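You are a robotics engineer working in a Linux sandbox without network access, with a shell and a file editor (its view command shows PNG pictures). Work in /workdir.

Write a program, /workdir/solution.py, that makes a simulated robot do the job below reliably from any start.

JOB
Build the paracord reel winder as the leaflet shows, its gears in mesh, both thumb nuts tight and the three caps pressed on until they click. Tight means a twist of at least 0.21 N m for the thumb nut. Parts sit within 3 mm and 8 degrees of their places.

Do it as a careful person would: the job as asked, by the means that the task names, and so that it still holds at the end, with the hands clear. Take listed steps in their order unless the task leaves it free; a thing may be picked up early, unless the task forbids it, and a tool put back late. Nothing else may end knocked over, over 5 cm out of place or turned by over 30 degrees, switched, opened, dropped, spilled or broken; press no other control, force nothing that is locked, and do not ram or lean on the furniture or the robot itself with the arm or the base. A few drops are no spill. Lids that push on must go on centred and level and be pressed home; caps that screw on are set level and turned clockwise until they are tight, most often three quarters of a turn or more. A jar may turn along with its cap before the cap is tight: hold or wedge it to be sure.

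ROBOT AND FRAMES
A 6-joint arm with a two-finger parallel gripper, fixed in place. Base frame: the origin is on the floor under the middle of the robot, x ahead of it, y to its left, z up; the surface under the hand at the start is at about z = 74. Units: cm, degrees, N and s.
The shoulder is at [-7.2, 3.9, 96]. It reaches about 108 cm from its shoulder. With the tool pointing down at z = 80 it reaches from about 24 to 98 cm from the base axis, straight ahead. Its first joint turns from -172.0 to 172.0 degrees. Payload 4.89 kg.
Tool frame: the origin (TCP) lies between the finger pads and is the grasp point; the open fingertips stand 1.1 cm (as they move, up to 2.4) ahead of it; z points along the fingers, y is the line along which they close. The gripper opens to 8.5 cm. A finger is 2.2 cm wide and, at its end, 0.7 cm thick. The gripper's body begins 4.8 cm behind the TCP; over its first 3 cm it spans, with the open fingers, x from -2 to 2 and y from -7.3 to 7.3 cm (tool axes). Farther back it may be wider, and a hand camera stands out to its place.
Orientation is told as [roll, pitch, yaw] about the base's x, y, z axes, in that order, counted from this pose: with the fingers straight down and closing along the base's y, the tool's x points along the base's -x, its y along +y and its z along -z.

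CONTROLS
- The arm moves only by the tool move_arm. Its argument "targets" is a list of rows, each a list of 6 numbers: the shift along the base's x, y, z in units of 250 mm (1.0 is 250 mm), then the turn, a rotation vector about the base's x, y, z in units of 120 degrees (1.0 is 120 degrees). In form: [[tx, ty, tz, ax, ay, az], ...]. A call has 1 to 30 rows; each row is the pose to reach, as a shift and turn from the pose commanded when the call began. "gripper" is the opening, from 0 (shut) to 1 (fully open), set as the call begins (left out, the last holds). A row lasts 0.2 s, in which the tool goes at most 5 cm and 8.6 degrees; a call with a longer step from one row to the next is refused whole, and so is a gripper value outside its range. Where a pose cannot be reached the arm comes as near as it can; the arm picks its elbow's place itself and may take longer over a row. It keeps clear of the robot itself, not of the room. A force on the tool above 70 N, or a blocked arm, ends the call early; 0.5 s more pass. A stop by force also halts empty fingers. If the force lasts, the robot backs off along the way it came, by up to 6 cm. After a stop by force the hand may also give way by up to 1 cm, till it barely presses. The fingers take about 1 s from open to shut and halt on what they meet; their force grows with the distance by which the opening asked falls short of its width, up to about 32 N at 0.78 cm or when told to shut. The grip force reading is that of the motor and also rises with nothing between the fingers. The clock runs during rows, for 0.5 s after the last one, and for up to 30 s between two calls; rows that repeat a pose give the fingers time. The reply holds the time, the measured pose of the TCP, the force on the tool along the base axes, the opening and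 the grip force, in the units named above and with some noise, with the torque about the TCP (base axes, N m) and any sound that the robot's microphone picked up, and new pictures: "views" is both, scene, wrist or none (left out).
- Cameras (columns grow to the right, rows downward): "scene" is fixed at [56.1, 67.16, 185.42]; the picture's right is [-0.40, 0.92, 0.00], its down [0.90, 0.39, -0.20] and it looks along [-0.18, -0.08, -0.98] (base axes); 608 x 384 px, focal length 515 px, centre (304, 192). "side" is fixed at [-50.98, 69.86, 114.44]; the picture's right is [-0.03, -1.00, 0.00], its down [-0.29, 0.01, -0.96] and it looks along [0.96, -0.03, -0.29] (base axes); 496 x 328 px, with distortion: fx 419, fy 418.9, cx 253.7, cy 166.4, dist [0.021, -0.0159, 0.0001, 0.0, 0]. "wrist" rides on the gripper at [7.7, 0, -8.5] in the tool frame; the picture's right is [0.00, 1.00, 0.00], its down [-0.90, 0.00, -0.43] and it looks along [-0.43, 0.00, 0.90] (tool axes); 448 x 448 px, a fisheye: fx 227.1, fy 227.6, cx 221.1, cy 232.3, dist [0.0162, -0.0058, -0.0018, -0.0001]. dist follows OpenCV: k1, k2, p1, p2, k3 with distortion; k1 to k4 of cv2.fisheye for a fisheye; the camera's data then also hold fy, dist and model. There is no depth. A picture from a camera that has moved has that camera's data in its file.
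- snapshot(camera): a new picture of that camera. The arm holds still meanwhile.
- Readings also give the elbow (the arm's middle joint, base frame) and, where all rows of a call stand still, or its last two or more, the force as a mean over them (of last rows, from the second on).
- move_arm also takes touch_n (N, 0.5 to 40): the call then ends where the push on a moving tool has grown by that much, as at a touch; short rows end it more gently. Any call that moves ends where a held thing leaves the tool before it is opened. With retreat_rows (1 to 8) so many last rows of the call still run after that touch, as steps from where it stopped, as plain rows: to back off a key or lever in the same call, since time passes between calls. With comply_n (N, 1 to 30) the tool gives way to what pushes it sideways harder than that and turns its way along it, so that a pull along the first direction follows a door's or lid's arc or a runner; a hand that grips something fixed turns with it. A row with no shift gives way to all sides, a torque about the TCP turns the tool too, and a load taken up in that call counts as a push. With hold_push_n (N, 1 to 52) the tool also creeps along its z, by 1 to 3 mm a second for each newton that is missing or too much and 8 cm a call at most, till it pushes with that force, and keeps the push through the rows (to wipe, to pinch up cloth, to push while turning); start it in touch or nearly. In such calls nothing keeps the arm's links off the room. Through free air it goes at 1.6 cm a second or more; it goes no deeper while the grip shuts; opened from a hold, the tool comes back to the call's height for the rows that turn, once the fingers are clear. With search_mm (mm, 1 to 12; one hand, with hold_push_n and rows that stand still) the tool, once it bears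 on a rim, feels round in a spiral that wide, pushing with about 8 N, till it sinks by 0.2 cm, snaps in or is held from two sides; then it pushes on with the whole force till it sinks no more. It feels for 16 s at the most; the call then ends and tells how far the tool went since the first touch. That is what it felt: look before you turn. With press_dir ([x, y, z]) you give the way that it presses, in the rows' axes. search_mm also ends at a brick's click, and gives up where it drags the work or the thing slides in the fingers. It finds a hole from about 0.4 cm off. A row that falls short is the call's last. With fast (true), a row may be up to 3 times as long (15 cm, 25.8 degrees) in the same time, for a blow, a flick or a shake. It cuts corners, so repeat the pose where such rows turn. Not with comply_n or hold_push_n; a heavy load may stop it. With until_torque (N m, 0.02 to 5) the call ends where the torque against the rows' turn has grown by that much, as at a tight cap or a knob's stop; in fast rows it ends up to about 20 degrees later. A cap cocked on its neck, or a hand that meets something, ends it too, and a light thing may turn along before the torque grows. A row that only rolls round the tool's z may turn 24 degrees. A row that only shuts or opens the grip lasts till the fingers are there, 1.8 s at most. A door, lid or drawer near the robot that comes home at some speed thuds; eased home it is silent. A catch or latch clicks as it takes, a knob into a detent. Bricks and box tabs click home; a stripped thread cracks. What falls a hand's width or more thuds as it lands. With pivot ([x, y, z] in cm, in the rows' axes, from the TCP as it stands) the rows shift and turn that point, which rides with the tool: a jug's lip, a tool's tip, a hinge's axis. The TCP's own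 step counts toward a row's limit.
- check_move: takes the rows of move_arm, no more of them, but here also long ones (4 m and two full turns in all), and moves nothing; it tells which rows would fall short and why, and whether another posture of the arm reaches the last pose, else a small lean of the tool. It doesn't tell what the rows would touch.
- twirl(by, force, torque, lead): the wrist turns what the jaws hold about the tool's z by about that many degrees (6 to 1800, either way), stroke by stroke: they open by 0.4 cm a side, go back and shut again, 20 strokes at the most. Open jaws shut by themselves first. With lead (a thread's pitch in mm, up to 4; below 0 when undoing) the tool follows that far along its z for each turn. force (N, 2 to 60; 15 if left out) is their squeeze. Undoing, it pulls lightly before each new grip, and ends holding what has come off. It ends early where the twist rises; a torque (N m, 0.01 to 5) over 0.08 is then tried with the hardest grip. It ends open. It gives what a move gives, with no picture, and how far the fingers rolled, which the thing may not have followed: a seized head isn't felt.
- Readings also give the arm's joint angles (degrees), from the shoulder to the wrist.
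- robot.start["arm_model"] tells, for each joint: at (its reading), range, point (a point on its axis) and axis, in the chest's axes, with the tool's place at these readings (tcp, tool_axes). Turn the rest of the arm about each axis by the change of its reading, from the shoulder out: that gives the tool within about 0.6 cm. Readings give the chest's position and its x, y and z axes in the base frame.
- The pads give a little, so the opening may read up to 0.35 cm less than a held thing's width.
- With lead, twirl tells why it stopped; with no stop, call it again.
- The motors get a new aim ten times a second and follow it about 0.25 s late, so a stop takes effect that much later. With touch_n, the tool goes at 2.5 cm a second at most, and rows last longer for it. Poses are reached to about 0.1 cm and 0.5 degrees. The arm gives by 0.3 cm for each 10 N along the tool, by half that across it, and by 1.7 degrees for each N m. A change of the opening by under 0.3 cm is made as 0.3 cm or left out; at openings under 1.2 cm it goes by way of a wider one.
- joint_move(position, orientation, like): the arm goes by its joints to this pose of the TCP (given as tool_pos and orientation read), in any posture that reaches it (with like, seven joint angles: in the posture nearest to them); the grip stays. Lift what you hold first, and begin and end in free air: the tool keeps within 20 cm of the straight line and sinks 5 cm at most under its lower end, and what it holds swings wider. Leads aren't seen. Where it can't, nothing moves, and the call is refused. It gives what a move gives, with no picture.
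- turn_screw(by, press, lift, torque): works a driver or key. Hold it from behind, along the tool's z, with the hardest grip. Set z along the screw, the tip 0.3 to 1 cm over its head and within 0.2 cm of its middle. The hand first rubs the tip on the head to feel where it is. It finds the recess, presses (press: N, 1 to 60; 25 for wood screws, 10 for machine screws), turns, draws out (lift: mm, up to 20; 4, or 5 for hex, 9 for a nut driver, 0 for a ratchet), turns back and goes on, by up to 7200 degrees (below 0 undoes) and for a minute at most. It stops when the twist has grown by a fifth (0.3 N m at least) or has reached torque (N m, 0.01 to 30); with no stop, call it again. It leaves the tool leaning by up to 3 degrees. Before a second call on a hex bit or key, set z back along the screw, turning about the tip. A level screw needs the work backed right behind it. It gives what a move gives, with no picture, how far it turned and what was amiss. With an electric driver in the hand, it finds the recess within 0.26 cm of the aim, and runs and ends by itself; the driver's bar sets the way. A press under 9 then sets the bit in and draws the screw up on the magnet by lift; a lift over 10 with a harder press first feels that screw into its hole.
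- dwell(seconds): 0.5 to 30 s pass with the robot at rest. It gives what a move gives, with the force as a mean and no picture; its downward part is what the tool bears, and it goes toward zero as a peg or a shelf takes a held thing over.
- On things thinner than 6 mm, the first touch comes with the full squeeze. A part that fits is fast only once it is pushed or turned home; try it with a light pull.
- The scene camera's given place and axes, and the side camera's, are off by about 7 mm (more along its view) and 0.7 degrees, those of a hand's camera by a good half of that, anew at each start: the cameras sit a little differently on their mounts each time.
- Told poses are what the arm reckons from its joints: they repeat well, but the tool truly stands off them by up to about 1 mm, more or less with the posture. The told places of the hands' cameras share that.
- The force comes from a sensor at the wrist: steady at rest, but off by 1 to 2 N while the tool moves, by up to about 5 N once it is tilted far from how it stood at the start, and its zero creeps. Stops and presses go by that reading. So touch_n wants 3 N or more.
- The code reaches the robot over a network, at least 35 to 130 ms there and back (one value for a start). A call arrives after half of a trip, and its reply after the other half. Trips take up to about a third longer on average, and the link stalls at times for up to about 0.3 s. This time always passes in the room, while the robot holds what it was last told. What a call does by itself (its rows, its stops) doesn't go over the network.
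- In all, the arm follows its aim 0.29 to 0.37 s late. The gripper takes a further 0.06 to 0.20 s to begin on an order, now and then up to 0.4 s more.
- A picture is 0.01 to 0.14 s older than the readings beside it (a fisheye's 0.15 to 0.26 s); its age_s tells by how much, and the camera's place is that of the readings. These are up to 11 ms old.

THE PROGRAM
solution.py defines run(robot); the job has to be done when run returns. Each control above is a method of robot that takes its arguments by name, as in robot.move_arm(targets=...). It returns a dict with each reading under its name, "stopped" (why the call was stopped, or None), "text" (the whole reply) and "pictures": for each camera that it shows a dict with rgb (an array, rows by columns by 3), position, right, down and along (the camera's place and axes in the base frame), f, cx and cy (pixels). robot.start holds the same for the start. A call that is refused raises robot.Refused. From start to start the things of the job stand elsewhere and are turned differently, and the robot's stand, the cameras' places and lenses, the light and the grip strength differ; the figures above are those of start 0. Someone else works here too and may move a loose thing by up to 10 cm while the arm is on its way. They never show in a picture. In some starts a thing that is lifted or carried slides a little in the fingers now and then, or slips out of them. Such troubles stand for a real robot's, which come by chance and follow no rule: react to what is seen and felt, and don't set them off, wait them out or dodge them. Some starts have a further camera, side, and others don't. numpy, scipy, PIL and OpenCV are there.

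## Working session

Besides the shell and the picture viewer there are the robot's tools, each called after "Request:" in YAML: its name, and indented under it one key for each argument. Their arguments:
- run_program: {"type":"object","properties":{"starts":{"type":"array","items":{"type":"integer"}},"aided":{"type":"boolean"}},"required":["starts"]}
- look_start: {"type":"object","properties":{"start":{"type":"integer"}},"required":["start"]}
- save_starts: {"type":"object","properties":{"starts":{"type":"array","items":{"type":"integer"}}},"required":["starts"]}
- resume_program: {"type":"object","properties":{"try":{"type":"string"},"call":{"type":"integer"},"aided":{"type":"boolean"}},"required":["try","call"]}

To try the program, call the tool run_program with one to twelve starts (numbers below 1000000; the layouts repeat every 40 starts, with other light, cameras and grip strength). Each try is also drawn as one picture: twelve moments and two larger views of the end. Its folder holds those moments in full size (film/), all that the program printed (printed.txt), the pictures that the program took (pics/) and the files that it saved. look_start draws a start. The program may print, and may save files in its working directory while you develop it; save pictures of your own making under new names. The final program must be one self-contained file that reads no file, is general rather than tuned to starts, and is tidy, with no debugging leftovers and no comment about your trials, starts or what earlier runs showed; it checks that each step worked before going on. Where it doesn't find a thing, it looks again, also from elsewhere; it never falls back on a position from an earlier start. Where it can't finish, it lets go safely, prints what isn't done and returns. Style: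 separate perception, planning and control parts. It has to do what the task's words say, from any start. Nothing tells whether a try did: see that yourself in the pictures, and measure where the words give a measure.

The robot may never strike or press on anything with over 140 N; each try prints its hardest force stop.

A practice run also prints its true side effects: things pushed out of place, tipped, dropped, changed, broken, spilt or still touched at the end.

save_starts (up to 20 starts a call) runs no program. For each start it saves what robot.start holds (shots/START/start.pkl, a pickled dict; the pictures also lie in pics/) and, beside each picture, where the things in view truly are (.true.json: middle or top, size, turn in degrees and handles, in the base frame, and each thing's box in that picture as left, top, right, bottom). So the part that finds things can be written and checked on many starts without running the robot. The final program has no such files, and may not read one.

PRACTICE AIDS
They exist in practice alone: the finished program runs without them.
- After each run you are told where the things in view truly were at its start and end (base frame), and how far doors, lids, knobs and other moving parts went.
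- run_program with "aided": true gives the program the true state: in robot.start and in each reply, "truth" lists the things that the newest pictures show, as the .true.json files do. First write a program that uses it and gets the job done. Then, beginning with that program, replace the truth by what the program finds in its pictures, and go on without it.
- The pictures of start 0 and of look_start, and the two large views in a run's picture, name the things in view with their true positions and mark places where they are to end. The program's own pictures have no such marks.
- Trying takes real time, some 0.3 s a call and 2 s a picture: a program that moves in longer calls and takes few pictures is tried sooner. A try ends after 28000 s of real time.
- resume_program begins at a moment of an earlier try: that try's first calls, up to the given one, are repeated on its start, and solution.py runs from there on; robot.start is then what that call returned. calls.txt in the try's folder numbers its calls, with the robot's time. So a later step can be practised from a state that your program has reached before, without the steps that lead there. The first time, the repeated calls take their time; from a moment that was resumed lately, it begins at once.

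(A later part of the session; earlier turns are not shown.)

View /tmp/g192.png

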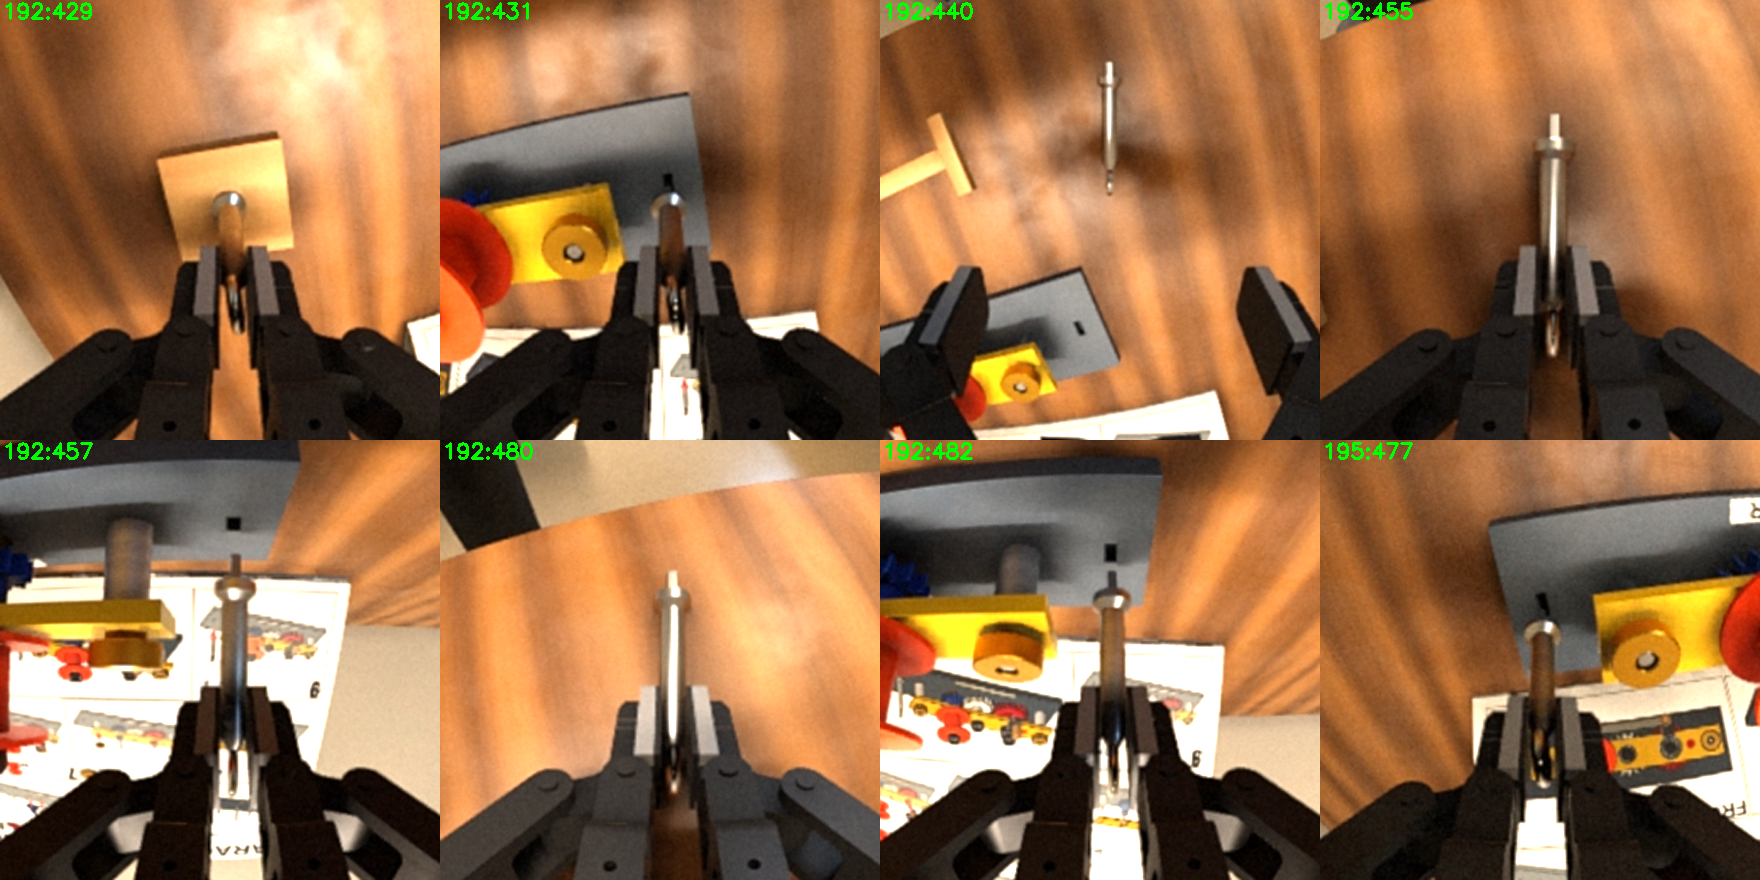

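```bash
cd /workdir && python3 - <<'E'
import glob,cv2,numpy as np,os
rows=[]
for s,a in [(187,21),(190,17),(191,33),(194,41),(196,25),(196,35),(197,17)]:
    fs=sorted(glob.glob(f'runs/054_start{s}/pics/*wrist.png'))[a:a+7]
    ims=[]
    for f in fs:
        im=cv2.convertScaleAbs(cv2.imread(f)[100:370,86:356],alpha=1.5)
        cv2.putText(im,f'{s}:{os.path.basename(f)[:3]}',(2,16),0,0.55,(0,255,0),2); ims.append(im)
    rows.append(np.hstack(ims))
cv2.imwrite('/tmp/extra.png',np.vstack(rows))
E
```

```text
(no output)
```

View /tmp/extra.png

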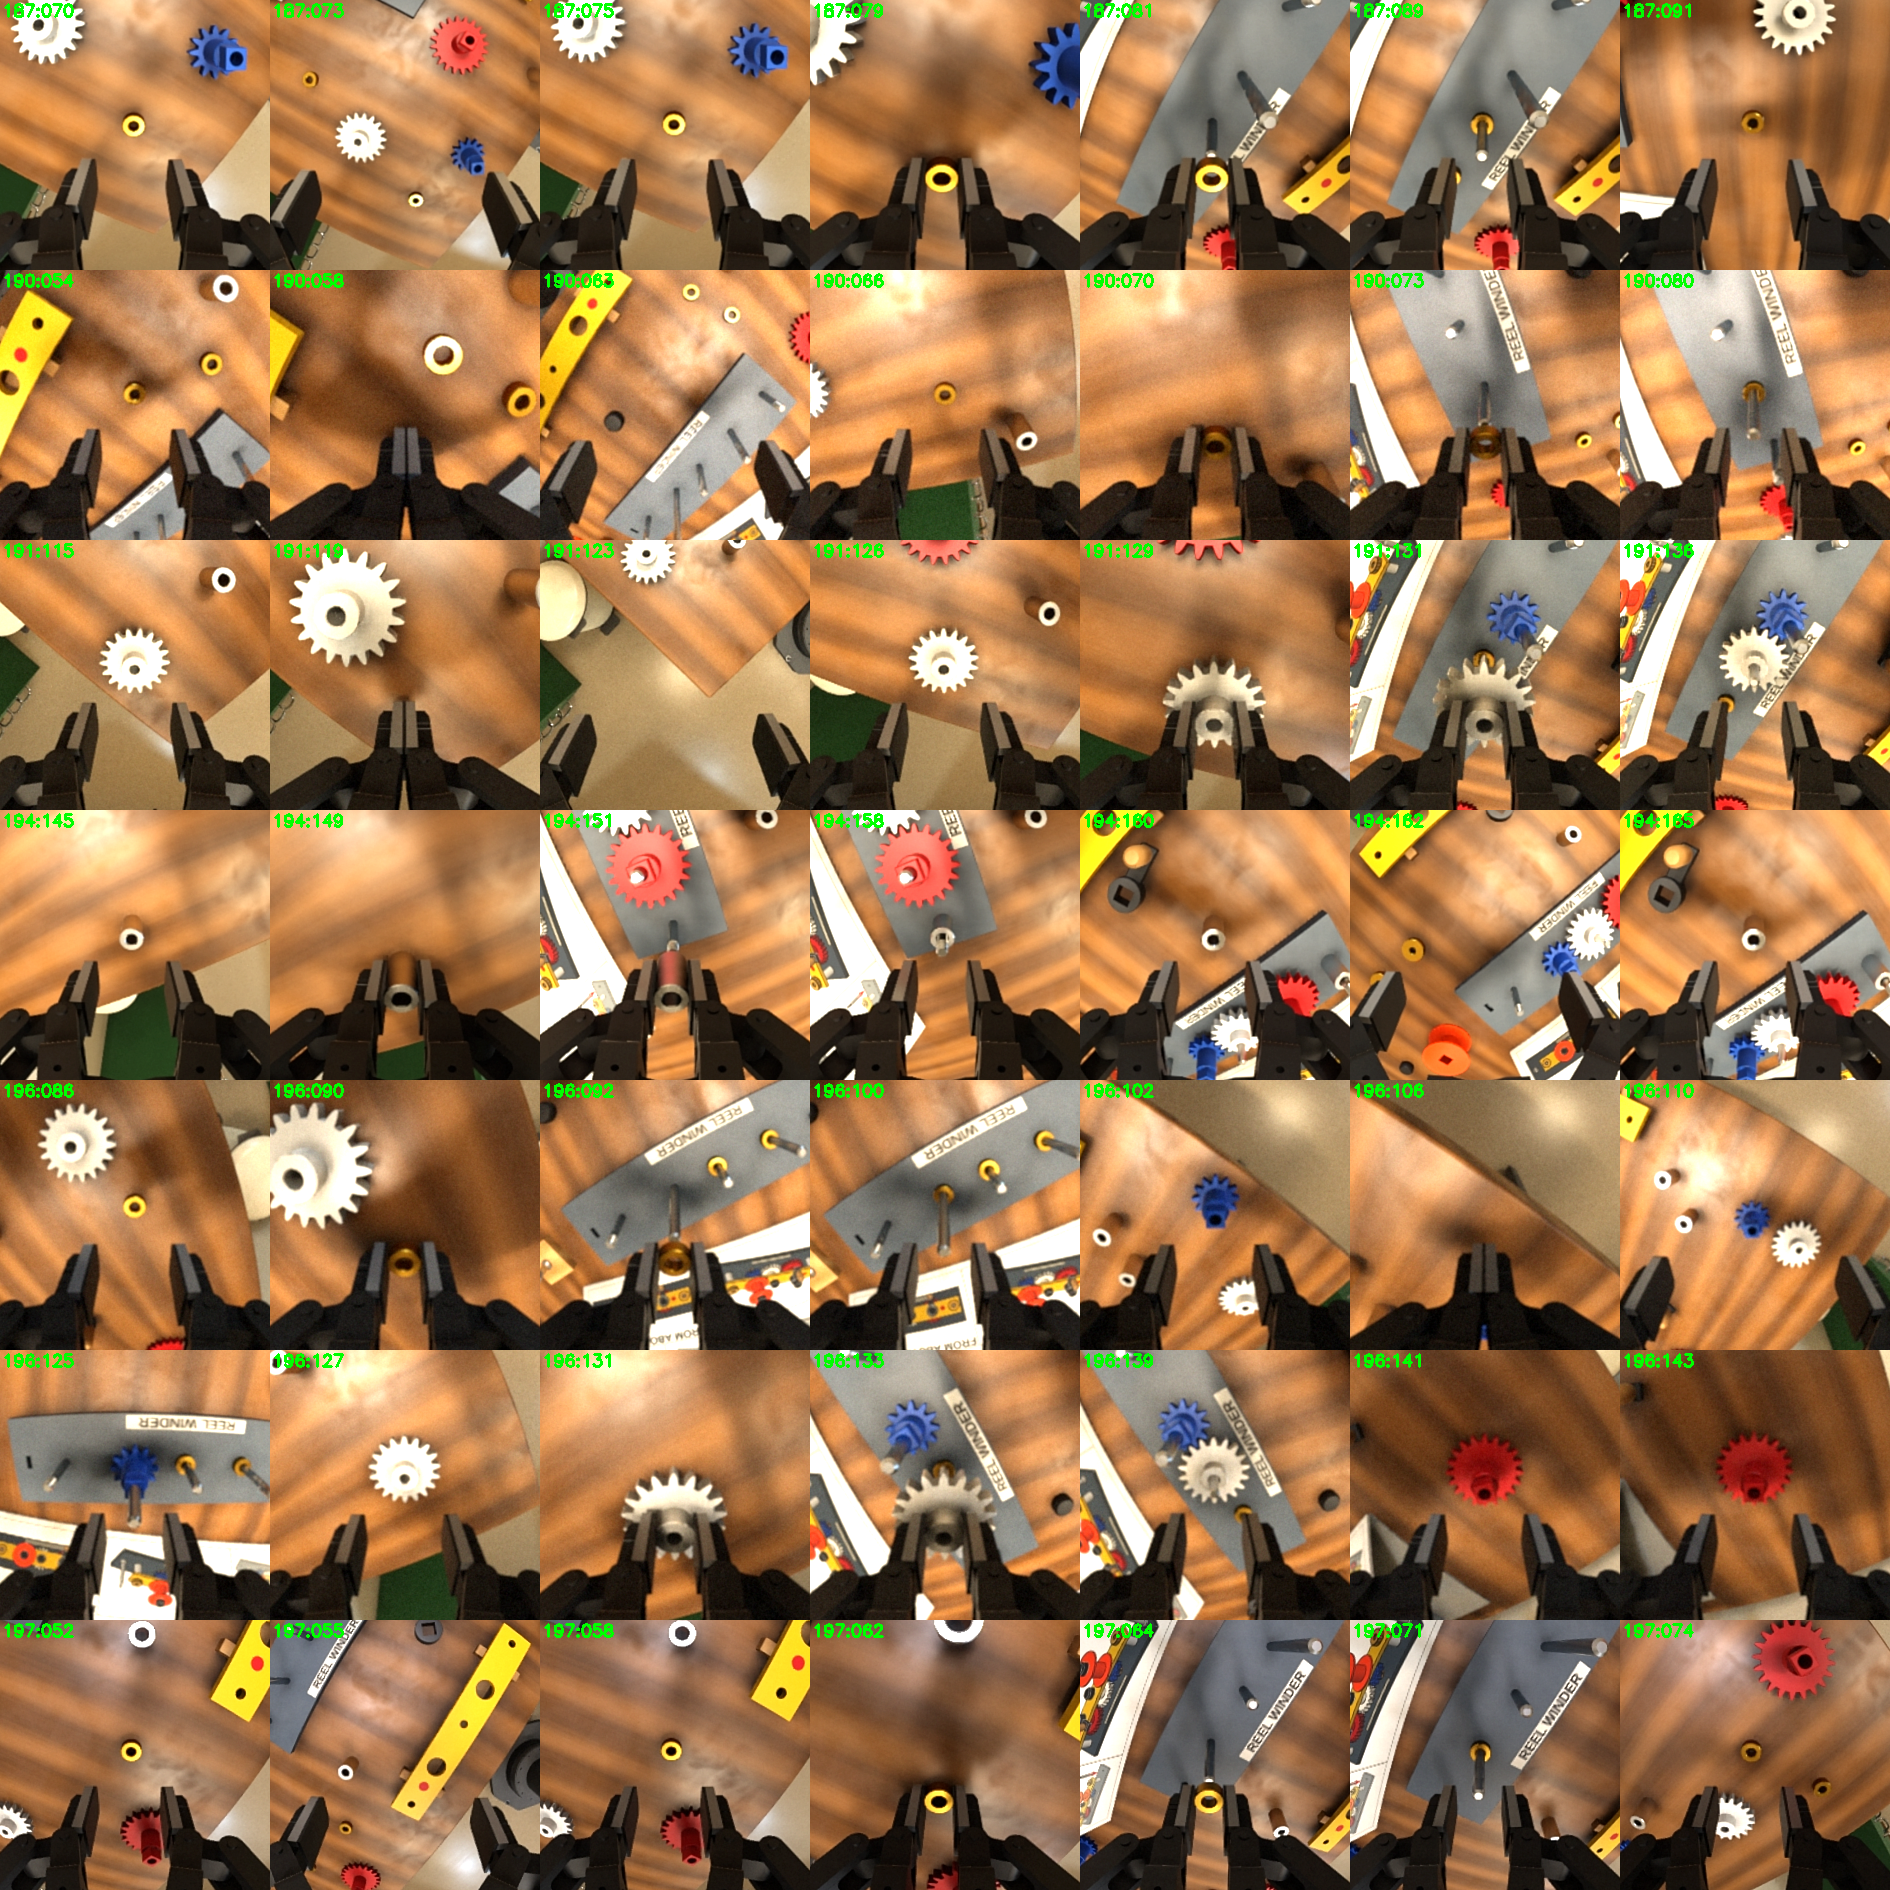

